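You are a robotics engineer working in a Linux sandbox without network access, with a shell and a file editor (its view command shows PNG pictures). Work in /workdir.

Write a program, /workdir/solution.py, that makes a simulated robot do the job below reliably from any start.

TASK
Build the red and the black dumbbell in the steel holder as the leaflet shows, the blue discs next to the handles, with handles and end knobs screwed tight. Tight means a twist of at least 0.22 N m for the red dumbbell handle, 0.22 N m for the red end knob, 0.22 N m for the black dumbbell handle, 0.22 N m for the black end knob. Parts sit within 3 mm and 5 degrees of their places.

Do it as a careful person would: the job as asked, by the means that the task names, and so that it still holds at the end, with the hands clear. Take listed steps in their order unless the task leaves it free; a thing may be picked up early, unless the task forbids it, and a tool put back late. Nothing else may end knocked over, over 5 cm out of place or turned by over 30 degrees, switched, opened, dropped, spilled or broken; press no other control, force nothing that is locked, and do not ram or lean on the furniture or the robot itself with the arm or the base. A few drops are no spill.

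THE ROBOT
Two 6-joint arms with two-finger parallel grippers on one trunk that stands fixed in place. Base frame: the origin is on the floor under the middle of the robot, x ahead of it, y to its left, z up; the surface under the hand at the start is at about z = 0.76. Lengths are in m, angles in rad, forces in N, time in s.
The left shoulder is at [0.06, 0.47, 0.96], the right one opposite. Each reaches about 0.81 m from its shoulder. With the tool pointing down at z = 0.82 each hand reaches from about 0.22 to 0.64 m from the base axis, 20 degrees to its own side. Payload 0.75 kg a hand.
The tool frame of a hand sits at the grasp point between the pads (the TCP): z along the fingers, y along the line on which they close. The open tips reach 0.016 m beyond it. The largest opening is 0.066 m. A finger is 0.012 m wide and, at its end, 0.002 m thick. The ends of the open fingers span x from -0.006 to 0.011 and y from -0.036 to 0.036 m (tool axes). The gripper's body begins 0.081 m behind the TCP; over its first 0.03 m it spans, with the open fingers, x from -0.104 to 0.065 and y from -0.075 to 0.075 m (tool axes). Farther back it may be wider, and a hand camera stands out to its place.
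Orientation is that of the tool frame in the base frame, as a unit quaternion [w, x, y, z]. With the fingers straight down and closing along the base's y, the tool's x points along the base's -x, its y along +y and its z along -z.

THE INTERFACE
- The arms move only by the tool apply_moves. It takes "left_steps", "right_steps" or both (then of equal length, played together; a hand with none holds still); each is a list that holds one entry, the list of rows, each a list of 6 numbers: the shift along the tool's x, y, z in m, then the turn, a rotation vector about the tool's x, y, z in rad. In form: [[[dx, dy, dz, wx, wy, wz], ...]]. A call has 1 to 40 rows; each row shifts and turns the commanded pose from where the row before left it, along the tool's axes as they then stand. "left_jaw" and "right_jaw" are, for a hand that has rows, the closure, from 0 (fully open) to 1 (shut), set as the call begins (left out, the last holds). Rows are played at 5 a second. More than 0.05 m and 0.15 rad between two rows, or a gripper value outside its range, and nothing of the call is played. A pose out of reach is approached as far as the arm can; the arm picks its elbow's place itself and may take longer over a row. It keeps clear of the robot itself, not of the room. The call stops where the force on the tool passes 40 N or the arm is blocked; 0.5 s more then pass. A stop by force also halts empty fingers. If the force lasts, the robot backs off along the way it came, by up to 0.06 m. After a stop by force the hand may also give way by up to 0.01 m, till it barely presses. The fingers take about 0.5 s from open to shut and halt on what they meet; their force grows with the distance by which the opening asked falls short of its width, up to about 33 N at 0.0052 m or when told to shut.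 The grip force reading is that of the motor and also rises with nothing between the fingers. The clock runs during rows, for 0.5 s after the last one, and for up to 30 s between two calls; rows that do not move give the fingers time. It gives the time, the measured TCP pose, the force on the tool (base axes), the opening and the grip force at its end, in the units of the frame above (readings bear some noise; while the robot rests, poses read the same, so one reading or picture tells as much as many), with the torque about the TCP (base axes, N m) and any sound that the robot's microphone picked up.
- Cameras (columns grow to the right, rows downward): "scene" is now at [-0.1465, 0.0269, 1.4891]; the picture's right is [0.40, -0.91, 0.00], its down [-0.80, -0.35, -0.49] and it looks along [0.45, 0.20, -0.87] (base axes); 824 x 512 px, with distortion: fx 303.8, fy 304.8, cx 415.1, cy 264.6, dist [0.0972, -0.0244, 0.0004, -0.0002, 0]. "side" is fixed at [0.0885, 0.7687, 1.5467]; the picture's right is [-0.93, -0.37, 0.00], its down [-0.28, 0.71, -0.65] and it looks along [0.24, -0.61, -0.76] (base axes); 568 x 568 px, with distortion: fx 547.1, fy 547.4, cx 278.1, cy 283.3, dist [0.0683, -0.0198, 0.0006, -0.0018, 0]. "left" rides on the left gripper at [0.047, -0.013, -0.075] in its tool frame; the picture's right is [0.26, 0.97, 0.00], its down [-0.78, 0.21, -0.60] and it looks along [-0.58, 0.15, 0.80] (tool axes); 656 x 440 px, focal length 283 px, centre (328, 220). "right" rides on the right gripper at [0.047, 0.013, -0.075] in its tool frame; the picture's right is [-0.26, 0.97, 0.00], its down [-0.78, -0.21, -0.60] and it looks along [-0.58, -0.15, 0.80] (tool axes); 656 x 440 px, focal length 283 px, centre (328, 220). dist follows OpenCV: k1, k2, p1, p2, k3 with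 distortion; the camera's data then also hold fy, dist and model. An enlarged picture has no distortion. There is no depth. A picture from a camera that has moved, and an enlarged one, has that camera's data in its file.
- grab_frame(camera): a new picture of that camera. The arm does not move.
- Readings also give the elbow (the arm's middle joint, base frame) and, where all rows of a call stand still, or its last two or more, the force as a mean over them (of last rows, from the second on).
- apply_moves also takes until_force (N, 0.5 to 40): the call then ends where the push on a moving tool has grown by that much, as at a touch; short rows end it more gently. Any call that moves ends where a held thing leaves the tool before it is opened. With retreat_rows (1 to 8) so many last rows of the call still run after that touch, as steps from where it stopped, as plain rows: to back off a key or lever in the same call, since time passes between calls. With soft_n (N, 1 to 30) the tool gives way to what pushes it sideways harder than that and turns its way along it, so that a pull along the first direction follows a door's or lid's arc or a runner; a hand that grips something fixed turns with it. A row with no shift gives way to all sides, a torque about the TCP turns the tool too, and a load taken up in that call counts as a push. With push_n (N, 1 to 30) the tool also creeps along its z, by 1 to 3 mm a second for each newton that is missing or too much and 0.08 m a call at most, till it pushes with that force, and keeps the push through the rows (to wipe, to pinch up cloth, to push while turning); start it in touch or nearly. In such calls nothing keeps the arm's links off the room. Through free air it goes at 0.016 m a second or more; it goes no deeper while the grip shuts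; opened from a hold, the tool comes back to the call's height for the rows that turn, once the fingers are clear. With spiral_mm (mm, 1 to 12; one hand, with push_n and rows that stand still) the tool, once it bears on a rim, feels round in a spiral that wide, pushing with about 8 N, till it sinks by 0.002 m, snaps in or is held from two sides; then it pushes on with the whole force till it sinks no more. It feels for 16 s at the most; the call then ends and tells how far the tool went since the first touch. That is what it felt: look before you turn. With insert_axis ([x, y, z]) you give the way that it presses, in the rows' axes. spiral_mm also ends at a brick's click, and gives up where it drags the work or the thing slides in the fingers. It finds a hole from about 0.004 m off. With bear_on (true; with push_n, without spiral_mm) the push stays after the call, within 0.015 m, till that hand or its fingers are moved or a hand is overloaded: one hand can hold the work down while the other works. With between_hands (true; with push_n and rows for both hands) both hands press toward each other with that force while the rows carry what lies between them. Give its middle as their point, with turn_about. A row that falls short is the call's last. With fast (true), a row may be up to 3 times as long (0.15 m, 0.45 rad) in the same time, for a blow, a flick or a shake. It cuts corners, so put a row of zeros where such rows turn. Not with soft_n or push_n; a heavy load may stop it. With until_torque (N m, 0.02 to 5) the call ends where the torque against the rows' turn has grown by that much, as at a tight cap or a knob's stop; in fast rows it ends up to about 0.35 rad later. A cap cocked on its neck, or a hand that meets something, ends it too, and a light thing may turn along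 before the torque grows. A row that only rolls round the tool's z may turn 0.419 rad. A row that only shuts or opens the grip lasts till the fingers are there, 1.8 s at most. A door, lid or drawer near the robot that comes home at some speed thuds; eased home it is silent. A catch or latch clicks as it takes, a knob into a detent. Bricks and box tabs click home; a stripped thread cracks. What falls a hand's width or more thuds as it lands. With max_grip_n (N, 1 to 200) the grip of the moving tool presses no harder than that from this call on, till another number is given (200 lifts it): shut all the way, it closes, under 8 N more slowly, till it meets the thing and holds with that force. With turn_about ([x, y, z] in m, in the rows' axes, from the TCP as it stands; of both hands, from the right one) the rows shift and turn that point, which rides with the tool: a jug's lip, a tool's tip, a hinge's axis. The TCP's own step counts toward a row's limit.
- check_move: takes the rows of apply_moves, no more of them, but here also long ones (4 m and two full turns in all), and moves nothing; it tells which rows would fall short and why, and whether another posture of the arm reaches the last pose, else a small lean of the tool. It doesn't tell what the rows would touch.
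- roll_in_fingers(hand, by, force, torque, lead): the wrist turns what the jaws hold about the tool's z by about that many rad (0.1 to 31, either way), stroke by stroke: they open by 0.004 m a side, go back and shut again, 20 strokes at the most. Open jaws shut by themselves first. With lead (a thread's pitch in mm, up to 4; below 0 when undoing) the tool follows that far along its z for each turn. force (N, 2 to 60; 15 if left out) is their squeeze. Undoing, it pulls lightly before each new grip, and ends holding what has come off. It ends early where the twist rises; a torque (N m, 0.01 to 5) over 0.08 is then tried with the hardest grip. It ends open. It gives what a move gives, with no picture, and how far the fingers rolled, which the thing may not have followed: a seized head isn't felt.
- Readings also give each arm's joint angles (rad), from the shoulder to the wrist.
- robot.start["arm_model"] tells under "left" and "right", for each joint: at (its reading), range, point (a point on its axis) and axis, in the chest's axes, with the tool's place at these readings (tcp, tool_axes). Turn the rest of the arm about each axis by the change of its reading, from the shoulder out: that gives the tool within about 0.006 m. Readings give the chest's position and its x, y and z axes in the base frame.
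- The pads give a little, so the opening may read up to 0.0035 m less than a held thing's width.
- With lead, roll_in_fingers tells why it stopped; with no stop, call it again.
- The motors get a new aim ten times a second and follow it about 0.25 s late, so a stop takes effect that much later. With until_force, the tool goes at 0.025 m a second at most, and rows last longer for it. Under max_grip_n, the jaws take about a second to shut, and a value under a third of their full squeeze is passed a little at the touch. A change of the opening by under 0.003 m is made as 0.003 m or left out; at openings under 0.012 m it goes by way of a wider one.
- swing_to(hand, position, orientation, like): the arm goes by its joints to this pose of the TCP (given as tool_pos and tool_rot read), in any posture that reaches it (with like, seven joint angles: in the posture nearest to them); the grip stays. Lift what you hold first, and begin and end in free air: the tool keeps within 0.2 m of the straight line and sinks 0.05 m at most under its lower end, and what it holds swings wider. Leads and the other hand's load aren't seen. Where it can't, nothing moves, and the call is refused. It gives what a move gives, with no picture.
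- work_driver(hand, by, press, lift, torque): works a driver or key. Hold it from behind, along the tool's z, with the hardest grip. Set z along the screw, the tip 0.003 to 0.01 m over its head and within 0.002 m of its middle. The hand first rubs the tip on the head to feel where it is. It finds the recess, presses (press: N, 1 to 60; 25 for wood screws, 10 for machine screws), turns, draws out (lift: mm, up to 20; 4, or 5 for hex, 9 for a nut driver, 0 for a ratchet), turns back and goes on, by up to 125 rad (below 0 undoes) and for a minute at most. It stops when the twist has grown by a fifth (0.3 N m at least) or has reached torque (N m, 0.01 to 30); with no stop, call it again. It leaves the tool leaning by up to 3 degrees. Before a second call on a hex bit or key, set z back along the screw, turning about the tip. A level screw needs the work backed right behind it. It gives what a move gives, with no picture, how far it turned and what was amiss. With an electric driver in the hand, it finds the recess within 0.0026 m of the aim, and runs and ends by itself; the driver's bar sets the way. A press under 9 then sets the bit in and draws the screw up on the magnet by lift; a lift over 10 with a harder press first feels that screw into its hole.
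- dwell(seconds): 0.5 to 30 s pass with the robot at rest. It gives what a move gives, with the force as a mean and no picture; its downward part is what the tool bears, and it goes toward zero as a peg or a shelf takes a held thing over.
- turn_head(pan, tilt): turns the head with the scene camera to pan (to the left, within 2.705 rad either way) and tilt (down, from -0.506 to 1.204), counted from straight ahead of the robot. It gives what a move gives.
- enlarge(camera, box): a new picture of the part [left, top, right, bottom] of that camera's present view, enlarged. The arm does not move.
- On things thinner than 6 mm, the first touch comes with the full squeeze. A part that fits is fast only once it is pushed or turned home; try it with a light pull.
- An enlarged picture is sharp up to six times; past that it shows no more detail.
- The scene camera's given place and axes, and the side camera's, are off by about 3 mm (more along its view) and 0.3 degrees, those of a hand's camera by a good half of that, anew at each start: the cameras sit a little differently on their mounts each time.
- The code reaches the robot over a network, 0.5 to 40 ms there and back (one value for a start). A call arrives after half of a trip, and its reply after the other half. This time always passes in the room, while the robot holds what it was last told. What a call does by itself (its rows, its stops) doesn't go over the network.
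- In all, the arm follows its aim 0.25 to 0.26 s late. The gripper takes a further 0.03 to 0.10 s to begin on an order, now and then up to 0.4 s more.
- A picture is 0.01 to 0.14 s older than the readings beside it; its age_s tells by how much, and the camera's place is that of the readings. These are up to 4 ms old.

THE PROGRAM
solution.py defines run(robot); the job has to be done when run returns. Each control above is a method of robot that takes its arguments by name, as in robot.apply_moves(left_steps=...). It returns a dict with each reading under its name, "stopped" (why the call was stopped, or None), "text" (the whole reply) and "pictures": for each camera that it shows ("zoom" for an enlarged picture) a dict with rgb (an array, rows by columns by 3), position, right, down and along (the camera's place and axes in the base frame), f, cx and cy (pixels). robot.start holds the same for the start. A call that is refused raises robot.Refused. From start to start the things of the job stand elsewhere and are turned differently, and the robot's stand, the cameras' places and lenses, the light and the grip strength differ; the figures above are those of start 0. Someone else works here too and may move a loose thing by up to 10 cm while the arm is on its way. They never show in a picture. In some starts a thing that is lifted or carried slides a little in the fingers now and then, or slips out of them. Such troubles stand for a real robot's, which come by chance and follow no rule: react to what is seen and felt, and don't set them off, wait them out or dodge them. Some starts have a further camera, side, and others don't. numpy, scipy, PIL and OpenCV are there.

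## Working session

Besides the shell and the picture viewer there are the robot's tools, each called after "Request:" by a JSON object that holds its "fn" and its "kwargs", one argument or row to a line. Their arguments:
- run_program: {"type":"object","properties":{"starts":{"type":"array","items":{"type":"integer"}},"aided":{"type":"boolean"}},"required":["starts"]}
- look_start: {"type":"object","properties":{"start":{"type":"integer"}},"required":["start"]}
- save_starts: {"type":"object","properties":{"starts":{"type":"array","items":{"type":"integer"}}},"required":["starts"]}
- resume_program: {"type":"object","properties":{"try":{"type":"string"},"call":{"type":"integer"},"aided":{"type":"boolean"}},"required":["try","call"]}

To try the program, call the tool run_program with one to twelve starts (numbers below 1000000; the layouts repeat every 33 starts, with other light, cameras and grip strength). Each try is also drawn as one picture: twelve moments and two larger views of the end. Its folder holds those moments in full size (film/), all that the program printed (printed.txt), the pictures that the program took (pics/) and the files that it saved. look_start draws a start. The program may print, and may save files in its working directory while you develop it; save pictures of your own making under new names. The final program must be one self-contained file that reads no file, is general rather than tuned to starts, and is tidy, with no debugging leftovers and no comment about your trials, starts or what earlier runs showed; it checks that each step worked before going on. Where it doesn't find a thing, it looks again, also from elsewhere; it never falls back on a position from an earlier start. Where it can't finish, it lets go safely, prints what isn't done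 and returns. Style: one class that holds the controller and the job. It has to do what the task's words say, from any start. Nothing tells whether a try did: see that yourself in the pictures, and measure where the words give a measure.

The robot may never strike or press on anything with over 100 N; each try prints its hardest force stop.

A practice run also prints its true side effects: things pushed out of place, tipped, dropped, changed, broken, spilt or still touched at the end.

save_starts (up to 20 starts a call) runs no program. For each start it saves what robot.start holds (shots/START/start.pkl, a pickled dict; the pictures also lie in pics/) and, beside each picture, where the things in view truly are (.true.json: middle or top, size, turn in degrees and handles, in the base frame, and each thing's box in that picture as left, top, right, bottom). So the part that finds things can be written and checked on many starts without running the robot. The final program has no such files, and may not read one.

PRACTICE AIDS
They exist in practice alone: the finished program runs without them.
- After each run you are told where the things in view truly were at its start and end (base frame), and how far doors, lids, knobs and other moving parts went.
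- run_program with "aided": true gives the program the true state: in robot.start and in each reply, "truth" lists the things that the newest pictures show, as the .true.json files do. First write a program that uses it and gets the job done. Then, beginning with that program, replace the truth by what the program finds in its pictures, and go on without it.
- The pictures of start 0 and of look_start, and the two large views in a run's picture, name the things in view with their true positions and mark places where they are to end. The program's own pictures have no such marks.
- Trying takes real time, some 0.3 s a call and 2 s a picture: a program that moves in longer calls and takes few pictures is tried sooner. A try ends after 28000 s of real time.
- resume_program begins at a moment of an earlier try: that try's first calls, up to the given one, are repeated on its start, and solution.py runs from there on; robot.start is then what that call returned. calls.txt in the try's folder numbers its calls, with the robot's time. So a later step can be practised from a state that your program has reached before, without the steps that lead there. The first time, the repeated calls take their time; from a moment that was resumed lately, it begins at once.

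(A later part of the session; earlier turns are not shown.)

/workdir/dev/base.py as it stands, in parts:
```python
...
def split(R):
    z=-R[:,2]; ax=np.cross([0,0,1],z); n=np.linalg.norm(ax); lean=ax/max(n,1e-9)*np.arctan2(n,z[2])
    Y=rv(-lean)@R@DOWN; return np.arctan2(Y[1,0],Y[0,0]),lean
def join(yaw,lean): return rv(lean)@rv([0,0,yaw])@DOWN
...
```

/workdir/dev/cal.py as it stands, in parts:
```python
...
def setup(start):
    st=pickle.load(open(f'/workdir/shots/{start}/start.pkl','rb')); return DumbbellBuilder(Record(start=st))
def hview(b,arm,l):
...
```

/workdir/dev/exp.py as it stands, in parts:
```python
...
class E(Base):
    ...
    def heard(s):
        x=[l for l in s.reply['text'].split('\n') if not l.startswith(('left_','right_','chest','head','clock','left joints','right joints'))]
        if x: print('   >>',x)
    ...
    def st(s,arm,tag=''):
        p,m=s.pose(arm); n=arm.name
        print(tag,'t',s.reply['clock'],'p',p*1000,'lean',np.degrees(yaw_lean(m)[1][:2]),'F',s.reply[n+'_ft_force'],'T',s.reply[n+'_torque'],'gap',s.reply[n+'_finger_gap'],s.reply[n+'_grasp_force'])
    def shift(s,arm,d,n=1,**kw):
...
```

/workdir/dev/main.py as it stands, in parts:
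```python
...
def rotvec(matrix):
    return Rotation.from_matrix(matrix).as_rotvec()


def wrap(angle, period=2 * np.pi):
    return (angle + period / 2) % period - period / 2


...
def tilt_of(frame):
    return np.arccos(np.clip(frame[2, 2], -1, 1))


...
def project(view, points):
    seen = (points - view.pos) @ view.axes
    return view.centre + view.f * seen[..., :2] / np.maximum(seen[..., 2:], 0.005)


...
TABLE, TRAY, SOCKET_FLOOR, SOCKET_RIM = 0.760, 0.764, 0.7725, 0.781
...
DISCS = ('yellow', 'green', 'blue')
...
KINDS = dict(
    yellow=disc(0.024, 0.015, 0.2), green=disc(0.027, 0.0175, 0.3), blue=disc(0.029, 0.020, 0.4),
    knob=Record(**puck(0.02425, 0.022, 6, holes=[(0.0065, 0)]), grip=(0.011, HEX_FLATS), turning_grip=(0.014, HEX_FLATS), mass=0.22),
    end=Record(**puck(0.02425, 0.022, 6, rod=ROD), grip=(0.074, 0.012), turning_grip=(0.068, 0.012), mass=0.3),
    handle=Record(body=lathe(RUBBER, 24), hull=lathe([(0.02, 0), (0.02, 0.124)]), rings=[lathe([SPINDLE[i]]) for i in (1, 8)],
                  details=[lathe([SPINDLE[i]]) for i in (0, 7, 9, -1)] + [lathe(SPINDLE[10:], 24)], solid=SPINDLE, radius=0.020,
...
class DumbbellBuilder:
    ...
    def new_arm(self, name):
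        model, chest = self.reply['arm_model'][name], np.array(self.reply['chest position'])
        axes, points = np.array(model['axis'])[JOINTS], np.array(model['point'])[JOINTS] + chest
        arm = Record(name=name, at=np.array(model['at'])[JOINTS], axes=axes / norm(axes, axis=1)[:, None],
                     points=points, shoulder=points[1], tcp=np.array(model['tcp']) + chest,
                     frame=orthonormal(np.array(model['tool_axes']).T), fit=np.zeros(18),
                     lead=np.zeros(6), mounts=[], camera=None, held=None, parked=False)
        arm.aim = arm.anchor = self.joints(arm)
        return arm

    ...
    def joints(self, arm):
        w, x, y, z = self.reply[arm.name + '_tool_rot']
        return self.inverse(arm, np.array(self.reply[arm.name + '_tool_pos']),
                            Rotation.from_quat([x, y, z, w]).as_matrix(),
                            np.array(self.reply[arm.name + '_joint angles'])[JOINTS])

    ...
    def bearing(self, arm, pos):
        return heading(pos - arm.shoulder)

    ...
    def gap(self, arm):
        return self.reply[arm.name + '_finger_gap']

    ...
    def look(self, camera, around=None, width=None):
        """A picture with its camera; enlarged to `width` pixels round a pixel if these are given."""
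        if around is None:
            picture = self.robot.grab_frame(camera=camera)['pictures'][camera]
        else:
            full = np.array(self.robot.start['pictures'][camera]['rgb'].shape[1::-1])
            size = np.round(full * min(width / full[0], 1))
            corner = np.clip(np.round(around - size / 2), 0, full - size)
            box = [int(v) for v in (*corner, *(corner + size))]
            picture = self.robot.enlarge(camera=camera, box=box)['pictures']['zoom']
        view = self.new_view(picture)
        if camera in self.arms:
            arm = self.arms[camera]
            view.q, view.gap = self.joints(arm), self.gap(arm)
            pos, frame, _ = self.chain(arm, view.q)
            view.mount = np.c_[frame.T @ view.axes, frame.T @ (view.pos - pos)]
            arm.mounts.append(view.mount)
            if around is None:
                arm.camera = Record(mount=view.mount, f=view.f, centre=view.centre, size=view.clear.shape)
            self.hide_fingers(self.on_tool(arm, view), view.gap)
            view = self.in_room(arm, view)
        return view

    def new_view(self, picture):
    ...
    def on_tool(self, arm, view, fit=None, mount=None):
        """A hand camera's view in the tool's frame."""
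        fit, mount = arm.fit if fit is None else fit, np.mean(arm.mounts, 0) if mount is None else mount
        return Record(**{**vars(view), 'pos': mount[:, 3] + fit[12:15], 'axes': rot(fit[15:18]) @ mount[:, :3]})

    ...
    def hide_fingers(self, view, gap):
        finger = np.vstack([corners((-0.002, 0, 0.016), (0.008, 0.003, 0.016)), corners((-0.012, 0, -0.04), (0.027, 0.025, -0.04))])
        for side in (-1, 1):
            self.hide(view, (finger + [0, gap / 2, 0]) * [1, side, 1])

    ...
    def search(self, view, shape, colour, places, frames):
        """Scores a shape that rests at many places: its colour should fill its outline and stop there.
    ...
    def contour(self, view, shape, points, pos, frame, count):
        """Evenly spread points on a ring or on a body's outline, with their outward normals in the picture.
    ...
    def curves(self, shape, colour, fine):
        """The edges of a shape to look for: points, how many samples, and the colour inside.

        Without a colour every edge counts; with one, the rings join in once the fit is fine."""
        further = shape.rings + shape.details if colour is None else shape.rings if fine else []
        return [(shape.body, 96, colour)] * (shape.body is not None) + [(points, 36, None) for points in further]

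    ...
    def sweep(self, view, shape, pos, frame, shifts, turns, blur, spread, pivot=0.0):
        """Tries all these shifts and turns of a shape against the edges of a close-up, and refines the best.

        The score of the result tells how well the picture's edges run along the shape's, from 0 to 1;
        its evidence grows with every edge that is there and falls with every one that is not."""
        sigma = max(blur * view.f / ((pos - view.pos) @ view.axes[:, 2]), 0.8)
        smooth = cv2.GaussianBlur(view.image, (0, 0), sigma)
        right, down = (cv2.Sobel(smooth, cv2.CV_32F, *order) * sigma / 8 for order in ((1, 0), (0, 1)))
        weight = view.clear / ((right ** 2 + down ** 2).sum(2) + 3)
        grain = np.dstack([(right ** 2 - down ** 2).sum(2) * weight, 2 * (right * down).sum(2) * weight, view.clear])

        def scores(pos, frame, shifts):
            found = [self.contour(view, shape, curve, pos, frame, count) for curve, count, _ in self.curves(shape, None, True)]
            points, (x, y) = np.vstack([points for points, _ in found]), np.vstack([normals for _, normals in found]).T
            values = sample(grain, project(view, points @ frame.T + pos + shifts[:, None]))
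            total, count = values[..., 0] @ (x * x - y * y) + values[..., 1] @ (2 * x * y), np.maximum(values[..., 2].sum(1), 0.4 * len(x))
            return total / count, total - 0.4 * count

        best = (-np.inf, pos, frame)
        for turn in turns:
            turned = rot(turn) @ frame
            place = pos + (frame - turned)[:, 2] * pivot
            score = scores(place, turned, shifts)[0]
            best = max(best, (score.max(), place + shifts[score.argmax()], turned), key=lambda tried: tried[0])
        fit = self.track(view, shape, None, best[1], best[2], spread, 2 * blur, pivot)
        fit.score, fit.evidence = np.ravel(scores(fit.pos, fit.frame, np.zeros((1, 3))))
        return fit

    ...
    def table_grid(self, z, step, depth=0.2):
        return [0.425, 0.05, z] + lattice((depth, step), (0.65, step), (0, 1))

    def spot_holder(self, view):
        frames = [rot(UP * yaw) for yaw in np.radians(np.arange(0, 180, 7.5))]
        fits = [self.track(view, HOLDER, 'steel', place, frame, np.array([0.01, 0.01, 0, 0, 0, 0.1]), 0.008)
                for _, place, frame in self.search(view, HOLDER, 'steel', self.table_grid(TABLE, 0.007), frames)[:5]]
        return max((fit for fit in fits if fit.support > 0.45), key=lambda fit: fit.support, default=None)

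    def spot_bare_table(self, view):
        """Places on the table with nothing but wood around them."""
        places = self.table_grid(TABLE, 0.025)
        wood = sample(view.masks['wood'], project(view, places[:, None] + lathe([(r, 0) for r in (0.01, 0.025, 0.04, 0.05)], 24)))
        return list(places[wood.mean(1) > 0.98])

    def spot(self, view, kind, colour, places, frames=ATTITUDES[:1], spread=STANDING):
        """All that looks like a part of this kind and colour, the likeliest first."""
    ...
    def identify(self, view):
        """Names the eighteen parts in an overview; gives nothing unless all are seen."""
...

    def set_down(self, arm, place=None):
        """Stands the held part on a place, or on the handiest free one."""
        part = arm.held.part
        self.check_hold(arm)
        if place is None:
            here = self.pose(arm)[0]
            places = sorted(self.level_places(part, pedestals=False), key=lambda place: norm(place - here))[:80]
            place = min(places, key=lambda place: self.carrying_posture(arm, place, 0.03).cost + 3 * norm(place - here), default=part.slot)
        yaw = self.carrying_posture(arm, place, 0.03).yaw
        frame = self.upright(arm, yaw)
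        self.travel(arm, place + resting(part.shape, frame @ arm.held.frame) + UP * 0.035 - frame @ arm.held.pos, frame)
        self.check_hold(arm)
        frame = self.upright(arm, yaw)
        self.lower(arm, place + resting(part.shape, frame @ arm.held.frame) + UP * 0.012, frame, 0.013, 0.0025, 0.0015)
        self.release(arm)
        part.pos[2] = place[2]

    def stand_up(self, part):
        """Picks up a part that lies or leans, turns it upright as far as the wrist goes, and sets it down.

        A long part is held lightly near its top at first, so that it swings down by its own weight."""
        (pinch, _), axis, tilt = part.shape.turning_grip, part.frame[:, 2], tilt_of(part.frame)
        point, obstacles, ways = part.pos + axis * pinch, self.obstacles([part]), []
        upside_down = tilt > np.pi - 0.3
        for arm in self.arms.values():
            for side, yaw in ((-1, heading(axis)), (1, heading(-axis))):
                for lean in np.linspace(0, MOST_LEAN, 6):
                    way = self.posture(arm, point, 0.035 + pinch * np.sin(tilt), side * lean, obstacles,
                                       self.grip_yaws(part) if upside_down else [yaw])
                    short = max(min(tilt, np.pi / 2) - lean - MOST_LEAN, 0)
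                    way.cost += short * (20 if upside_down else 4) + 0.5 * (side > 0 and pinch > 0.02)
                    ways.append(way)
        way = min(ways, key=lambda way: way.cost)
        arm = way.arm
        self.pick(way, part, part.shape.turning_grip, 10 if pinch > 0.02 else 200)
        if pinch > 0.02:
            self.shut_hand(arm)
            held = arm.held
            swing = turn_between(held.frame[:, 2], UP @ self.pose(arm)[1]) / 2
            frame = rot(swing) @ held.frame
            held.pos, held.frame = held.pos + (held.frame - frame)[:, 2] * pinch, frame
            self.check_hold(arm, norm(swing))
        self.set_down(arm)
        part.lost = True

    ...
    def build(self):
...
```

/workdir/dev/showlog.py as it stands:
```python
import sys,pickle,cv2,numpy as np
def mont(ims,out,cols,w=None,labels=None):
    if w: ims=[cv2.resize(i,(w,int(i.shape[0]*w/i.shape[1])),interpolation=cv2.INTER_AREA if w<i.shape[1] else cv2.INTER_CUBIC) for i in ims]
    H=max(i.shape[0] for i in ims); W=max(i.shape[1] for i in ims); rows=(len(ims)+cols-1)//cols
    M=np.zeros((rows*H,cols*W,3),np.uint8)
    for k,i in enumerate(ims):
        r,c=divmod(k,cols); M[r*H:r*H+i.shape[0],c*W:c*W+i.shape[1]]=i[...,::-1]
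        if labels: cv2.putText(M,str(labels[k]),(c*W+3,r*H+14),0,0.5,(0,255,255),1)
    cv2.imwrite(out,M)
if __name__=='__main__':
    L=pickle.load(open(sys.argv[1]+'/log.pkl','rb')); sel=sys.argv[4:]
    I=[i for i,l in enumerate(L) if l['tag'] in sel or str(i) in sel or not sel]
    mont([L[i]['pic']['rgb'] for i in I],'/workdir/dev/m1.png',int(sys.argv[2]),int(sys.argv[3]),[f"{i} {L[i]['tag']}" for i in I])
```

```bash
cd /workdir; cat dev/show.py dev/last.py dev/stats.py dev/edit.py dev/t1.py dev/plans.py; ls runs | tail -20; ls shots | head -50
```

```text
import sys,pickle; sys.path.insert(0,'/workdir/dev')
from main import *
from showlog import mont
np.set_printoptions(precision=2,suppress=True,linewidth=220)
def load(run): return pickle.load(open(f'/workdir/runs/{run}/log.pkl','rb'))
def rgb(l): return cv2.imdecode(l['pic']['rgb'],1)
B=DumbbellBuilder.__new__(DumbbellBuilder)
def view(l):
    v=B.new_view({**l['pic'],'rgb':rgb(l)}); vars(v).update(l['view']); return v
def dots(im,uv,col,r=1):
    for u in uv:
        if abs(u).max()<5000: cv2.circle(im,tuple((u*16).round().astype(int).tolist()),int(12*r),col,-1,cv2.LINE_AA,4)
def overlay(l,k=1,minsup=0.0):
    im=cv2.resize(rgb(l),None,fx=k,fy=k,interpolation=cv2.INTER_CUBIC); sc=lambda u:(u+.5)*k-.5
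    for t in (l['tracks'][-1:] if l['tag'] in('locate','check_hold') else l['tracks']):
        v=Record(**{**l['view'],'pos':t['vpos'],'axes':t['vaxes']}); o=t['out']; sh=t['shape']
        if o.support<minsup: continue
        for c,_,ring,_ in B.curves(sh,t['colour'],True):
            dots(im,sc(project(v,B.contour(v,sh,c,o.pos,o.frame,40,ring)[0]@o.frame.T+o.pos)),(255,0,255))
        if o.support: dots(im,sc(o.pixels),(0,255,255),.7)
        u=sc(project(v,o.pos)); cv2.putText(im,'%.2f %.2f'%(o.support,getattr(o,'score',0)),(int(np.clip(u[0],0,im.shape[1]-40)),int(np.clip(u[1],12,im.shape[0]))),0,.45,(255,255,255),1)
    return im
if __name__=='__main__':
    L=load(sys.argv[1])['log']; sel=sys.argv[4:]
    I=[i for i,l in enumerate(L) if l['tag'] in sel or str(i) in sel or not sel]; w=int(sys.argv[3])
    mont([overlay(L[i],max(1,w/rgb(L[i]).shape[1]),0.5 if L[i]['cam']=='scene' else 0) for i in I],'/workdir/dev/m1.png',int(sys.argv[2]),w,[f"{i} {L[i]['tag']} #{L[i]['n']}" for i in I])
import sys; sys.path.insert(0,'/workdir/dev')
from show import *
ims=[];names=[]
for run in sys.argv[3:]:
    L=load(run)['log']
    for l in L[-int(sys.argv[1]):]: ims.append(overlay(l,1,0.5 if l['cam']=='scene' else 0)); names.append(f"{run} {l['tag']} {l['cam']} #{l['n']}")
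mont(ims,'/workdir/dev/m1.png',int(sys.argv[1]),int(sys.argv[2]),names)
import sys,re,glob,numpy as np
np.set_printoptions(precision=1,suppress=True,linewidth=200)
num=lambda s:[float(x) for x in re.findall(r'-?\d+\.?\d*(?:e-?\d+)?',s)]
for f in sorted(sum((glob.glob(f'/workdir/runs/{a}*/printed.txt') for a in sys.argv[1:]),[])):
    print('==',f.split('/')[-2]); step='';lift=0;first=False;prev=''
    for l in open(f):
        l=l.rstrip()
        if l.startswith('#'): step=l
        if l.strip().startswith('pick'): lift+=1; first=True; pk=l.strip()
        m=re.match(r'\s+hold (\w+) (\S+) \[(.*?)\] d \[(.*?)\] \[(.*?)\]',l)
        if m:
            d,r=np.array(num(m[4])),np.array(num(m[5]))
            if m[1]=='False' or float(m[2])<.6 or np.linalg.norm(d)>(4.5 if first else 1) or np.linalg.norm(r)>(2.5 if first else 1): print(step,'lift',lift,'first' if first else 'later',l.strip()[:90])
            first=False
        m=re.match(r'\s+locate (.*) (True|False) (\S+) moved \[(.*?)\]',l)
        if m and (m[2]=='False' or float(m[3])<.6 or np.linalg.norm(num(m[4]))>5): print(step,l.strip()[:110])
        m=re.match(r'\s+tip (\S+) (.*)',l)
        if m and (float(m[1])<.5 or np.linalg.norm(num(m[2]))>3.5): print(step,l.strip())
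        m=re.match(r'\s+plumb (-\d+) lag (\S+) (.*)',l)
        if m and (abs(float(m[2]))>4 or np.linalg.norm(num(m[3]))>2): print(step,'|',prev.strip()[:40],'|',l.strip())
        m=re.match(r'\s+placed (.*) (True|False) \[(.*?)\]',l)
        if m and not re.search('handle|knob',m[1]) and np.linalg.norm(num(m[3]))>2.5: print(step,l.strip())
        if l.startswith(('ERROR','END','Trace','!')): print(l[:200])
        prev=l
class Ed:
    def __init__(s,p='/workdir/dev/main.py'): s.p=p; s.s=open(p).read()
    def rep(s,a,b):
        assert s.s.count(a)==1,(s.s.count(a),a); s.s=s.s.replace(a,b)
    def cut(s,start,end,new):
        assert s.s.count(start)==1,(s.s.count(start),start)
        i=s.s.index(start); j=s.s.index(end,i) if end else len(s.s); s.s=s.s[:i]+new+s.s[j:]
    def method(s,name,new):
        import re
        i=s.s.index('    def %s('%name); m=re.search(r'\n\n(    def |    # ---|\ndef )',s.s[i:]); j=i+m.start()+2 if m else len(s.s)
        s.s=s.s[:i]+(new.strip('\n')+'\n\n' if new else '')+s.s[j:]
    def save(s): open(s.p,'w').write(s.s.rstrip('\n')+'\n')
import sys,time; sys.path.insert(0,'/workdir/dev')
from show import *
from wrap import Dev
D=Dev.__new__(Dev); ims=[]
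def tst(l,kind,colour,pos):
    v=view(l); arm=l['arm']; B.hide_fingers(B.on_tool(arm,v),v.gap)
    l['tracks']=[]; D.log=[l]; D.close_up=lambda *a:v
    part=Record(kind=kind,colour=colour,shape=KINDS[kind],pos=np.array(pos),frame=np.eye(3),mounted=False)
    t=time.time(); ok=DumbbellBuilder.locate(D,arm,part); print(ok,D.score,part.pos*1000,time.time()-t,[round(x['out'].support,2) for x in l['tracks']]); ims.append(overlay(l))
tst(load('023_start0')['log'][-1],'handle','red',[.44,.53,.764])
tst(load('024_start0')['log'][-1],'handle','black',[.445,-.2,.764])
L=load('023_start0')['log']
l=[l for l in L if l['tag']=='locate'][0]; tst(l,'end','red',[.44,.45,.764])
for l in [l for l in L if l['tag']=='find_tip'][::2]:
    v=view(l); arm=l['arm']; B.hide_fingers(B.on_tool(arm,v),v.gap); e=l['tracks'][0]['pos']; l['tracks']=[]; D.log=[l]; D.close_up=lambda *a:v
    D.find_tip(arm,e); ims.append(overlay(l))
mont(ims,'dev/m1.png',3,620)
import sys,time; sys.path.insert(0,'/workdir/dev')
from cal import *
def parts_from_truth(b,start):
    T=pnp.things(start); H=[t for t in T if 'holder' in t['name']][0]
    b.holder=Record(pos=np.r_[H['centre'][:2],TABLE],frame=rot(UP*np.radians(H['yaw'])))
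    P=[]
    def add(kind,colour,owner,xy,yaw): 
        p=np.r_[xy[:2],TRAY]; P.append(Record(name=f'{owner} {kind}',kind=kind,shape=KINDS[kind],colour=colour,owner=owner,pos=p,slot=p,frame=rot(UP*yaw),lost=False,mounted=False))
    ends={c:[t for t in T if t['name']==c+' dumbbell end'] for c in('red','black')}
    if not all(ends.values()): return None
    for c in ends:
        e=ends[c][0]; yaw=np.radians(e['yaw']); row=rot(UP*yaw)[:,0]; p=np.array(e['centre']); row=row*np.sign(row@(p-b.holder.pos))
        if abs(row[1])<.8: print('row?',row)
        add('end',c,c,p,yaw); add('handle',c,c,p+row*.088,yaw); add('knob',c,c,p-row*.088,yaw)
    for t in T:
        if 'disc' in t['name']:
            k=dict(small='yellow',middle='green',large='blue')[t['name'].split()[0]]
            add(k,k,min(ends,key=lambda c:norm(np.array(ends[c][0]['centre'])-t['centre'])),np.array(t['centre']),0)
    b.parts=P; return len(P)==18
if __name__=='__main__':
  for start in map(int,sys.argv[1:]) if sys.argv[1:] else range(33):
    b=setup(start)
    if not parts_from_truth(b,start): print(start,'incomplete',len(b.parts)); continue
    s=np.sign(b.holder.frame[1,0]); b.towers['red'].side=s; b.towers['black'].side=-s; out=[]; t0=time.time()
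    for kind in LEAFLET:
        for tw in b.towers.values():
            part=b.choose(tw,kind); cost,way,place=b.route(part,tw); o=f'{tw.colour[0]}{kind[:2]}'
            if place is not None:
                o+=f"[{way.arm.name[0]}{np.degrees(way.lean):.0f} {way.cost:.1f}{'^' if place[2]>.77 else '_'}]"; part.pos=place; cost,way,place=b.route(part,tw)
                if place is not None: o+='AGAIN'
            o+=f'{way.arm.name[0]}{np.degrees(way.lean):.0f} {cost:.1f}'
            if cost>1.2 or '[' in o and float(o.split(' ')[1][:3])>1.2 or sys.argv[1:]: out.append(o)
            part.pos=b.seat(tw)[0]; part.mounted=True; tw.parts.append(part)
    print(start,' | '.join(out),'t%.0f'%(time.time()-t0))
013_start0
014_start0
015_start0
016_start0
017_start0
018_start19
019_start0
020_start0
021_start0
022_start0
023_start0
024_start0
025_start0
026_start0
027_start0
027_start1
027_start19
027_start2
027_start24
027_start4
0
1
10
11
12
13
14
15
16
17
18
19
2
20
21
22
23
24
25
26
27
28
29
3
30
31
32
4
5
6
7
8
9
```

```bash
cd /workdir; cat > dev/wrap.py <<'EOF'
import sys,pickle,os,time,copy,traceback; sys.path.insert(0,'/workdir/dev')
from main import *
np.set_printoptions(precision=2,suppress=True,linewidth=220)
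class Spy:
    """records calls, pictures and truth"""
    def __init__(s,robot,start=None,n=0):
        s.r=robot; s.start=dict(robot.start); s.Refused=robot.Refused; s.truth=robot.start.get('truth'); s.n=n; s.pic=None
        if start is not None:
            st=pickle.load(open(f'/workdir/shots/{start}/start.pkl','rb')); s.start['arm_model']=st['arm_model']; s.start['pictures']=st['pictures']
    def __getattr__(s,k):
        def f(**kw):
            r=getattr(s.r,k)(**kw); s.n+=1
            if r.get('pictures'):
                s.pic=list(r['pictures'].values())[0]
                if r.get('truth'): s.truth=r['truth']
            x=[l for l in r['text'].split('\n') if l and not l.startswith(('left_','right_','chest','head','clock','left joints','right joints','pictures','truth'))]
            if x and k not in('enlarge','grab_frame'): print('   >>',s.n,str(x)[:300])
            return r
        return f
class Dev(DumbbellBuilder):
    def __init__(s,robot,start=None,n=0):
        s.log=[]; s.moves=[]; s.states={}; s.score=0; super().__init__(Spy(robot,start,n))
    def mark(s,*a):
        """state to resume from"""
        print(f'#{s.robot.n} t={s.reply["clock"]:.0f}',*a); s.states[s.robot.n]=pickle.dumps((s.arms,s.parts,s.holder,s.towers,s.bare_table,a))
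    def restore(s,run):
        s.arms,s.parts,s.holder,s.towers,s.bare_table,a=pickle.loads(pickle.load(open(f'/workdir/runs/{run}/states.pkl','rb'))[s.robot.n])
        for p in s.parts: p.shape=KINDS[p.kind]
        return a
    def look(s,camera,*a,**k):
        v=super().look(camera,*a,**k); pic=dict(s.robot.pic); pic['rgb']=cv2.imencode('.jpg',pic['rgb'],[1,98,cv2.IMWRITE_JPEG_SAMPLING_FACTOR,cv2.IMWRITE_JPEG_SAMPLING_FACTOR_444])[1]
        f=sys._getframe(1); tag=f.f_code.co_name
        if tag=='close_up': tag=f.f_back.f_code.co_name
        arm=s.arms.get(camera)
        s.log.append(dict(tag=tag,cam=camera,n=s.robot.n,pic=pic,view={k:x for k,x in vars(v).items() if k not in('image','masks','clear')},truth=s.robot.truth,tracks=[],
            pose=s.pose(arm) if arm else None,arm=s.lean_copy(arm) if arm else None,
            parts=[{k:x for k,x in vars(p).items() if k!='shape'} for p in s.parts],holder=s.holder and (s.holder.pos,s.holder.frame))); return v
    def lean_copy(s,arm):
        a=copy.copy(arm); a.mounts=[np.mean(arm.mounts,0)]
        if a.held: a.held=copy.copy(a.held); a.held.part=copy.copy(a.held.part)
        return a
    def track(s,view,shape,colour,pos,frame,spread,reach,pivot=0.0):
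        r=super().track(view,shape,colour,pos,frame,spread,reach,pivot)
        if s.log and abs(view.f-s.log[-1]['view']['f'])<1e-6 and len(s.log[-1]['tracks'])<120: s.log[-1]['tracks'].append(dict(vpos=view.pos,vaxes=view.axes,shape=shape,colour=colour,pos=pos,frame=frame,spread=spread,reach=reach,out=r))
        return r
    def sweep(s,*a):
        r=super().sweep(*a); s.score=r.score; return r
    def command(s,arm,aims,*a,**k):
        try: return super().command(arm,aims,*a,**k)
        finally:
            r=s.reply; n=arm.name; f=sys._getframe(1); s.moves.append(dict(n=s.robot.n,by=f.f_code.co_name,by2=f.f_back.f_code.co_name,arm=n,aim=arm.aim,anchor=arm.anchor,lead=arm.lead,q=s.joints(arm),pose=s.pose(arm),F=np.r_[r[n+'_ft_force'],r[n+'_torque']],held=arm.held.part.kind if arm.held else None,t=r['clock'],gap=s.gap(arm)))
    def align(s,arm,pos,frame,tol):
        n=s.robot.n; super().align(arm,pos,frame,tol); p,m=s.pose(arm); print('     align',s.robot.n-n,(p-pos)*1000,np.degrees(rotvec(m@frame.T)))
    def plumb(s,arm,height,*a):
        p0=s.pose(arm)[0]; r=super().plumb(arm,height,*a); print('     plumb %.0f lag %.1f'%((height-p0[2])*1000,r*1000),(s.pose(arm)[0]-p0)[:2]*1000); return r
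    def report(s,what,part,p):
        c=part.pos+part.frame[:,2]*part.shape.height/2; t=s.true(c)
        print('   ',what,part.name,not part.lost,'%.2f'%s.score,'moved',(part.pos-p)*1000,'err',(c-t['centre'])*1000 if t else None,'tilt %.0f'%np.degrees(tilt_of(part.frame)),t and t['tilt'],'p',len(s.log)-1)
    def locate(s,arm,part,*a):
        p=part.pos
        try: return super().locate(arm,part,*a)
        finally: s.report('locate',part,p)
    def inspect(s,part,*a):
        p=part.pos
        try: return super().inspect(part,*a)
        finally: s.report('inspect',part,p)
    def check_hold(s,arm,*a):
        h=arm.held; p0,m0=h.pos,h.frame; r=super().check_hold(arm,*a); p,m=s.pose(arm); c=p+m@(h.pos+h.frame[:,2]*h.part.shape.height/2); t=s.true(c)
        print('    hold',h.pos is not p0,'%.2f'%s.score,h.pos*1000,'d',(h.pos-p0)*1000,np.degrees(rotvec(h.frame@m0.T)),'err',(c-t['centre'])*1000 if t else None,'tilt %.1f'%np.degrees(tilt_of(m@h.frame)),t and t['tilt'],'p',len(s.log)-1); return r
    def find_tip(s,arm,e):
        r=super().find_tip(arm,e); print('    tip','%.2f'%s.score,None if r is None else (r-e)*1000,'p',len(s.log)-1); return r
    def pick(s,way,part,*a):
        print('   pick',way.arm.name,part.name,'lean %.0f roll %.0f cost %.1f'%(np.degrees(way.lean),np.degrees(wrap(way.yaw-s.bearing(way.arm,part.pos))),way.cost)); r=super().pick(way,part,*a); print('    gap',s.gap(way.arm)); return r
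    def set_down(s,arm,place=None):
        p=arm.held.part; super().set_down(arm,place); print('   set_down',p.name,p.pos*1000)
    def stand_up(s,part):
        print('   stand_up',part.name,part.pos*1000,part.frame[:,2]); return super().stand_up(part)
    def review(s):
        p=s.holder.pos; super().review(); print('   review holder moved',(s.holder.pos-p)*1000,'p',len(s.log)-1)
    def mount(s,part,tower):
        s.mark(len(s.towers['red'].parts)+len(s.towers['black'].parts),tower.colour,part.kind); return super().mount(part,tower)
    def calibrate(s,arm):
        super().calibrate(arm); print(np.degrees(arm.fit[:6]),arm.fit[6:9]*1000,np.degrees(arm.fit[9:12]),arm.fit[12:15]*1000,np.degrees(arm.fit[15:]))
    def let_go(s):
        print('   let_go',s.robot.n,'p',len(s.log)); s.save(); return super().let_go()
    def save(s): pickle.dump(dict(log=s.log,moves=s.moves),open('log.pkl','wb')); pickle.dump(s.states,open('states.pkl','wb'))
    def true(s,pos,name='',tol=.015):
        T=[t for t in s.robot.truth or [] if name in t['name'] and norm(np.array(t['centre'])-pos)<tol]
        return min(T,key=lambda t:norm(np.array(t['centre'])-pos),default=None)
def go(robot,cls=Dev,job=None,resume=None):
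    b=cls(robot,*resume[1:]) if resume else cls(robot)
    try:
        if resume: b.restore(resume[0])
        if job: job(b)
        else: b.build()
    except Exception as e:
        print('ERROR',b.robot.n,traceback.format_exc()[-900:])
    finally:
        try: b.look('scene',np.array([412,256]),500)
        finally: b.save(); print('END',b.robot.n,'cpu %.0f'%time.process_time(),[len(t.parts) for t in b.towers.values()])
    return b
EOF
cat > dev/show.py <<'EOF'
import sys,pickle; sys.path.insert(0,'/workdir/dev')
from main import *
from showlog import mont
np.set_printoptions(precision=2,suppress=True,linewidth=220)
def load(run): return pickle.load(open(f'/workdir/runs/{run}/log.pkl','rb'))
def rgb(l): return cv2.imdecode(l['pic']['rgb'],1)
B=DumbbellBuilder.__new__(DumbbellBuilder)
def view(l,hide=True):
    v=B.new_view({**l['pic'],'rgb':rgb(l)}); vars(v).update(l['view'])
    if hide and l['arm']: B.hide_fingers(B.on_tool(l['arm'],v),v.gap)
    return v
def dots(im,uv,col,r=1):
    for u in uv:
        if abs(u).max()<5000: cv2.circle(im,tuple((u*16).round().astype(int).tolist()),int(12*r),col,-1,cv2.LINE_AA,4)
def draw(im,v,sh,o,colour=None,k=1):
    sc=lambda u:(u+.5)*k-.5
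    for c,_,_ in B.curves(sh,colour,True):
        dots(im,sc(project(v,B.contour(v,sh,c,o.pos,o.frame,40)[0]@o.frame.T+o.pos)),(255,0,255))
    if getattr(o,'support',0): dots(im,sc(o.pixels),(0,255,255),.7)
    u=sc(project(v,o.pos)); cv2.putText(im,'%.2f %.2f'%(getattr(o,'support',0),getattr(o,'score',0)),(int(np.clip(u[0],0,im.shape[1]-40)),int(np.clip(u[1],12,im.shape[0]))),0,.45,(255,255,255),1)
def overlay(l,k=1,minsup=0.0):
    im=cv2.resize(rgb(l),None,fx=k,fy=k,interpolation=cv2.INTER_CUBIC); T=l['tracks']
    if l['tag'] in('locate','check_hold'): T=T[-1:]
    if l['tag']=='inspect': T=sorted([t for t in T if hasattr(t['out'],'evidence')],key=lambda t:t['out'].evidence)[-1:] or T
    for t in T:
        if t['out'].support>=minsup: draw(im,Record(**{**l['view'],'pos':t['vpos'],'axes':t['vaxes']}),t['shape'],t['out'],t['colour'],k)
    return im
if __name__=='__main__':
    L=load(sys.argv[1])['log']; sel=sys.argv[4:]; raw='raw' in sel
    I=[i for i,l in enumerate(L) if l['tag'] in sel or str(i) in sel or str(i-len(L)) in sel or not sel]; w=int(sys.argv[3])
    mont([rgb(L[i]) if raw else overlay(L[i],max(1,w/rgb(L[i]).shape[1]),0.5 if L[i]['cam']=='scene' else 0) for i in I],'/workdir/dev/m1.png',int(sys.argv[2]),w,[f"{i} {L[i]['tag']} #{L[i]['n']}" for i in I])
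EOF
cat > dev/t1.py <<'EOF'
import sys,time,glob; sys.path.insert(0,'/workdir/dev')
from show import *
for run in sorted(glob.glob('runs/027_*')):
    L=load(run[5:])['log']; l=[l for l in L if l['cam']=='scene'][0]; v=view(l); t0=time.time()
    B.holder=B.spot_holder(v); P=B.identify(v); T=l['truth']
    H=[t for t in T if 'holder' in t['name']][0]
    print(run,len(P),'holder',(B.holder.pos-H['centre'])[:2]*1000,'%.2f'%B.holder.support,'bare',len(B.spot_bare_table(v)),'t %.1f'%(time.time()-t0))
    e=[]
    for p in P:
        t=min(T,key=lambda t:norm((np.array(t['centre'])-p.pos)[:2])); d=(p.pos-t['centre'])[:2]*1000
        if norm(d)<40: e.append('%s %.1f'%(p.kind[:2],norm(d)))
        elif p.kind!='knob': e.append(p.name+str((p.pos*1000).round()))
    print('   ',' '.join(e))
EOF
python3 dev/t1.py
```

```text
Traceback (most recent call last):
  File "/workdir/dev/t1.py", line 5, in <module>
    B.holder=B.spot_holder(v); P=B.identify(v); T=l['truth']
                                 ~~~~~~~~~~^^^
  File "/workdir/dev/main.py", line 747, in identify
    for colour in self.towers:
                  ^^^^^^^^^^^
AttributeError: 'DumbbellBuilder' object has no attribute 'towers'. Did you mean: 'lower'?
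```

```bash
cd /workdir; sed -i "s/^B=DumbbellBuilder.__new__(DumbbellBuilder)/B=DumbbellBuilder.__new__(DumbbellBuilder); B.towers={c:Record(colour=c,parts=[],side=0) for c in('red','black')}; B.felt=[]; B.parts=[]/" dev/show.py; python3 dev/t1.py
```

```text
runs/027_start0 18 holder [ 1.18 -0.2 ] 0.98 bare 100 t 5.0
    en 1.2 ha 0.8 en 1.8 black handle[ 447. -204.  764.] ye 0.7 ye 0.9 ye 1.9 ye 2.0 gr 0.6 gr 0.9 gr 1.5 gr 1.6 bl 1.3 bl 1.2 bl 1.6 bl 1.5
runs/027_start1 0 holder [-5.74 -3.1 ] 0.82 bare 131 t 0.9
    
runs/027_start19 0 holder [-7.18 -7.53] 0.83 bare 114 t 0.8
    
runs/027_start2 18 holder [ 1.57 -7.06] 0.92 bare 131 t 4.8
    en 8.2 ha 7.4 en 9.0 black handle[ 449. -212.  764.] ye 9.0 ye 8.3 ye 8.2 ye 9.4 gr 8.6 gr 7.7 gr 8.7 gr 9.3 bl 7.6 bl 7.1 bl 8.3 bl 8.8
runs/027_start24 0 holder [1.43 2.73] 0.85 bare 65 t 0.9
    
runs/027_start4 0 holder [1.86 4.01] 0.83 bare 88 t 0.9
    
```

```bash
cd /workdir; cat > dev/t2.py <<'EOF'
import sys,time,glob; sys.path.insert(0,'/workdir/dev')
from show import *
ims=[]
for run in sorted(glob.glob('runs/027_*')):
    L=load(run[5:])['log']; l=[l for l in L if l['cam']=='scene'][0]; v=view(l); grid=B.table_grid(TRAY,.0041); im=rgb(l)
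    print(run)
    for kind,colour in [(c,c) for c in DISCS]+[(k,c) for c in('red','black') for k in('handle','knob')]:
        S=B.search(v,KINDS[kind],colour,grid,[np.eye(3)]); F=B.spot(v,kind,colour,grid)
        print('  ',kind,colour,np.array([s[0] for s in S]),np.array([f.score for f in F]))
        for f in F: draw(im,v,KINDS[kind],f,colour)
    ims.append(im)
mont(ims,'dev/m1.png',2,900)
EOF
python3 dev/t2.py; diff <(sed -n '/def search/,/def edges/p' dev/main_v1.py) <(sed -n '/def search/,/def edges/p' dev/main.py) | head -80; sed -n '/def spot(/,/def rod_contrast/p' dev/main_v1.py
```

```text
runs/027_start0
   yellow yellow [1.   1.   1.   0.99] [0.94 0.94 0.91 0.91]
   green green [1.   0.97 0.97 0.96 0.53 0.36] [0.98 0.95 0.93 0.93]
   blue blue [1.   1.   0.99 0.96] [0.96 0.94 0.94 0.92]
   handle red [0.8  0.52 0.39 0.37 0.36 0.34 0.33 0.32 0.3  0.28] [0.89 0.82 0.59]
   knob red [0.94 0.79 0.43 0.39] [0.94 0.82]
   handle black [0.86 0.59 0.43 0.42 0.36 0.34 0.32 0.32 0.28 0.28] [0.9  0.84 0.56]
   knob black [0.71 0.7  0.58 0.44 0.44 0.44 0.43 0.28 0.27 0.25] [0.93 0.84]
runs/027_start1
   yellow yellow [0.98 0.98 0.98] [0.96 0.96 0.92]
   green green [0.99 0.99 0.97 0.55] [0.97 0.95 0.95 0.89]
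   blue blue [1.   1.   0.97 0.96] [0.98 0.98 0.97 0.96]
   handle red [0.69 0.52 0.36 0.32 0.3  0.29] [0.9  0.62 0.61]
   knob red [0.92 0.76 0.38 0.31 0.25] [0.96 0.85]
   handle black [0.88 0.69 0.42 0.38 0.35 0.33 0.29 0.29 0.28 0.27] [0.88 0.83 0.66 0.64]
   knob black [0.77 0.76 0.54 0.47 0.46 0.45 0.27 0.26] [0.94 0.84]
runs/027_start19
   yellow yellow [1.   1.   0.93] [0.97 0.95 0.95]
   green green [1.   0.99 0.99] [0.97 0.97 0.97]
   blue blue [1.   0.97 0.96 0.92] [0.98 0.97 0.96 0.95]
   handle red [0.31 0.28 0.26] []
   knob red [0.9  0.84] [0.97 0.9 ]
   handle black [0.89 0.54 0.53 0.39 0.38 0.37 0.35 0.35 0.34 0.31] [0.87 0.76 0.76]
   knob black [0.81 0.79 0.53 0.5  0.45] [0.95 0.86]
runs/027_start2
   yellow yellow [1.   1.   0.99 0.99] [0.99 0.97 0.96 0.95]
   green green [0.99 0.99 0.99 0.99 0.45 0.42 0.31] [0.97 0.97 0.96 0.9 ]
   blue blue [1.   0.99 0.98 0.97] [0.99 0.98 0.95 0.93]
   handle red [0.79 0.48 0.43 0.33 0.31 0.29 0.28 0.28 0.26] [0.87 0.83 0.78]
   knob red [0.89 0.79 0.47 0.41] [0.94 0.87]
   handle black [0.85 0.54 0.47 0.46 0.41 0.36 0.35 0.34 0.32 0.31] [0.89 0.8  0.66]
   knob black [0.8  0.72 0.61 0.58 0.51 0.46 0.45 0.36 0.31 0.29] [0.93 0.88 0.51]
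runs/027_start24
   yellow yellow [1.   0.99 0.94] [0.98 0.97 0.95]
   green green [1.   1.   0.96] [0.97 0.95 0.94]
   blue blue [1.   1.   0.99 0.99] [1.   0.99 0.96 0.95]
   handle red [0.37 0.34 0.33 0.32 0.3 ] [0.83]
   knob red [0.9  0.75 0.35] [0.97 0.88]
   handle black [0.8  0.54 0.45 0.36 0.34 0.34 0.33 0.31 0.31 0.28] [0.87 0.79 0.67]
   knob black [0.75 0.73 0.58 0.49 0.46 0.45 0.31 0.27] [0.93 0.84]
runs/027_start4
   yellow yellow [1.   1.   0.99] [0.97 0.95 0.92]
   green green [1.   0.99 0.94] [0.96 0.96 0.95]
   blue blue [1.   1.   1.   0.69] [0.98 0.97 0.95 0.91]
   handle red [0.73 0.58 0.47 0.4  0.39 0.37 0.36 0.33 0.27] [0.9  0.83 0.82]
   knob red [0.91 0.8  0.52 0.45 0.39 0.38] [0.98 0.86]
   handle black [0.5  0.47 0.42 0.39 0.37 0.31 0.3  0.29 0.26 0.26] [0.5]
   knob black [0.79 0.73 0.6  0.58 0.47 0.46 0.43 0.42 0.35 0.31] [0.95 0.87]
1,2c1,2
<     def search(self, view, body, colour, places, frames):
<         """Scores a body at many places: its colour should fill its outline and stop there.
---
>     def search(self, view, shape, colour, places, frames):
>         """Scores a shape that rests at many places: its colour should fill its outline and stop there.
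4,6c4,6
<         Gives (score, place, frame) for the best places that lie apart."""
<         mask, found = view.masks[colour], []
<         angles = np.arange(16) * np.pi / 8
---
>         Gives (score, origin, frame) for the best poses that differ."""
>         mask, rows = view.masks[colour], [np.zeros(13)]
>         blurred, angles = cv2.blur(mask, (9, 9)), np.arange(16) * np.pi / 8
8,11c8,11
<             points = body @ frame.T
<             middles = project(view, places + points.mean(0))
<             near = np.flatnonzero(sample(cv2.blur(mask, (9, 9)), middles[None])[0] > 0.25) if len(places) < 32000 else []
<             if len(near) == 0:
---
>             points = shape.body[::3 if len(shape.body) > 24 else 1] @ frame.T
>             origins = places + resting(shape, frame)
>             origins = origins[sample(blurred, project(view, origins + points.mean(0))[None])[0] > 0.25]
>             if len(origins) == 0:
13c13
<             pixels = project(view, places[near, None] + points)
---
>             pixels = project(view, origins[:, None] + points)
18c18
<             margin = 0.005 * view.f / norm(places[near] - view.pos, axis=1)[:, None, None]
---
>             margin = 0.005 * view.f / norm(origins - view.pos, axis=1)[:, None, None]
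25,30c25,30
<             score = (score * lengths).sum(1) / lengths.sum(1)
<             found += [(s, place, frame) for s, place in zip(score, places[near]) if s > 0.3]
<         peaks = []
<         for peak in sorted(found, key=lambda f: -f[0]):
<             if all(norm(peak[1] - other[1]) > 0.03 for other in peaks):
<                 peaks.append(peak)
---
>             rows.append(np.c_[(score * lengths).sum(1) / lengths.sum(1), origins, np.tile(frame.ravel(), (len(origins), 1))])
>         rows, peaks = np.vstack(rows), []
>         while rows[:, 0].max() > 0.25 and len(peaks) < 10:
>             best = rows[rows[:, 0].argmax()].copy()
>             peaks.append((best[0], best[1:4], best[4:].reshape(3, 3)))
>             rows[np.hypot(norm(rows[:, 1:4] - best[1:4], axis=1), 0.1 * norm(rows[:, 6::3] - best[6::3], axis=1)) < 0.03, 0] = 0
    def spot(self, view, kind, colour, places, spread=STANDING):
        """All that looks like a standing part of this kind and colour, the likeliest first."""
        shape, found = KINDS[kind], []
        for score, place, frame in self.search(view, shape.body[::3] if len(shape.body) > 24 else shape.body, colour,
                                               places, [np.eye(3)])[:10]:
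            away = (place - view.pos) * [1, 1, 0] / norm((place - view.pos)[:2])
            fits = [self.track(view, shape, colour, place + away * shift, rot(UP * yaw), spread, 0.005)
                    for yaw in ((0, np.pi / 6) if kind in ('end', 'knob') else (0,))
                    for shift in ((-0.007, 0, 0.007, 0.014) if kind == 'handle' else (0,))]
            fit = max(fits, key=lambda fit: fit.support)
            fit.score = (score + 3 * fit.support) / 4
            if fit.score > 0.55:
                found.append(fit)
        return sorted(found, key=lambda fit: -fit.score)

    def rod_contrast(self, view, pos):
```

View /workdir/dev/m1.png

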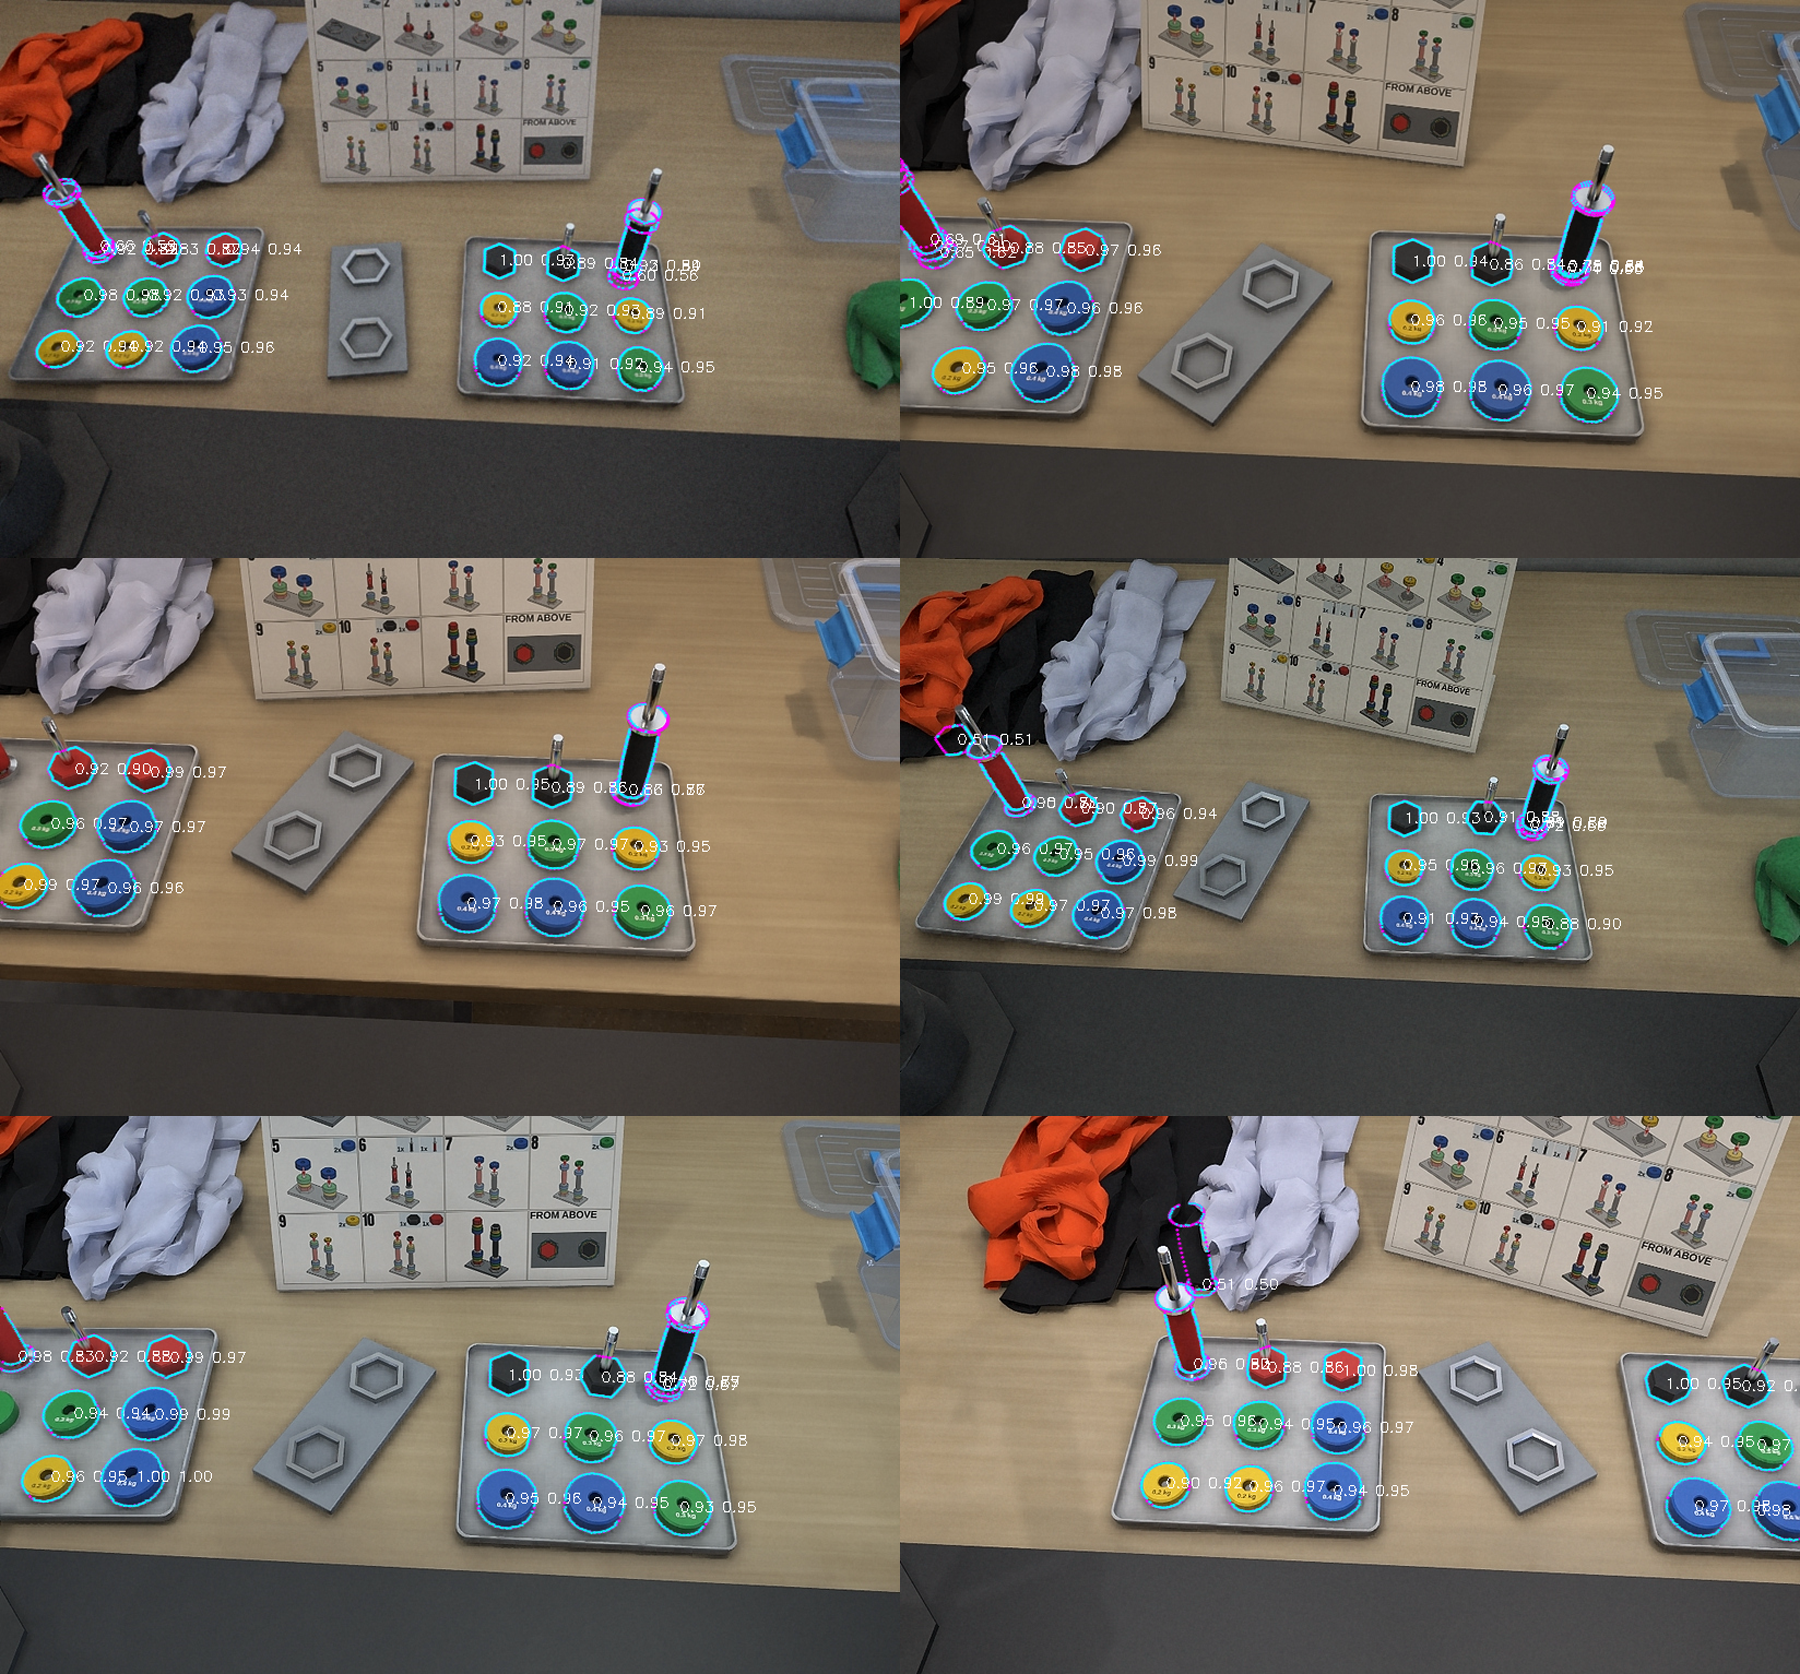

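```bash
cd /workdir; python3 - <<'EOF'
import sys,glob; sys.path.insert(0,'/workdir/dev')
from show import *
for run in sorted(glob.glob('runs/027_*')):
    L=load(run[5:])['log']; print(run,[(i,l['tag']) for i,l in enumerate(L) if l['cam']=='scene'])
EOF
sed -n '/def overview/,/def table_grid/p' dev/main_v1.py
```

```text
runs/027_start0 [(0, 'overview'), (76, 'go')]
runs/027_start1 [(0, 'overview'), (1, 'overview'), (128, 'go')]
runs/027_start19 [(0, 'overview'), (1, 'overview')]
runs/027_start2 [(0, 'overview'), (135, 'go')]
runs/027_start24 [(0, 'overview'), (1, 'overview'), (32, 'go')]
runs/027_start4 [(0, 'overview'), (1, 'overview'), (2, 'overview')]
    def overview(self, attempt=0):
        """The head camera's picture of the work, with both arms out of the way."""
        for arm in self.arms.values():
            self.park(arm)
        self.reply = self.robot.turn_head(pan=0.05 + 0.2 * np.sin(2 * attempt), tilt=0.9)
        picture = self.robot.grab_frame(camera='scene')['pictures']['scene']
        return self.look('scene', project(self.new_view(picture), np.array([0.42, 0.04, TABLE])), 420 + 60 * attempt)

    def table_grid(self, z, step):
```

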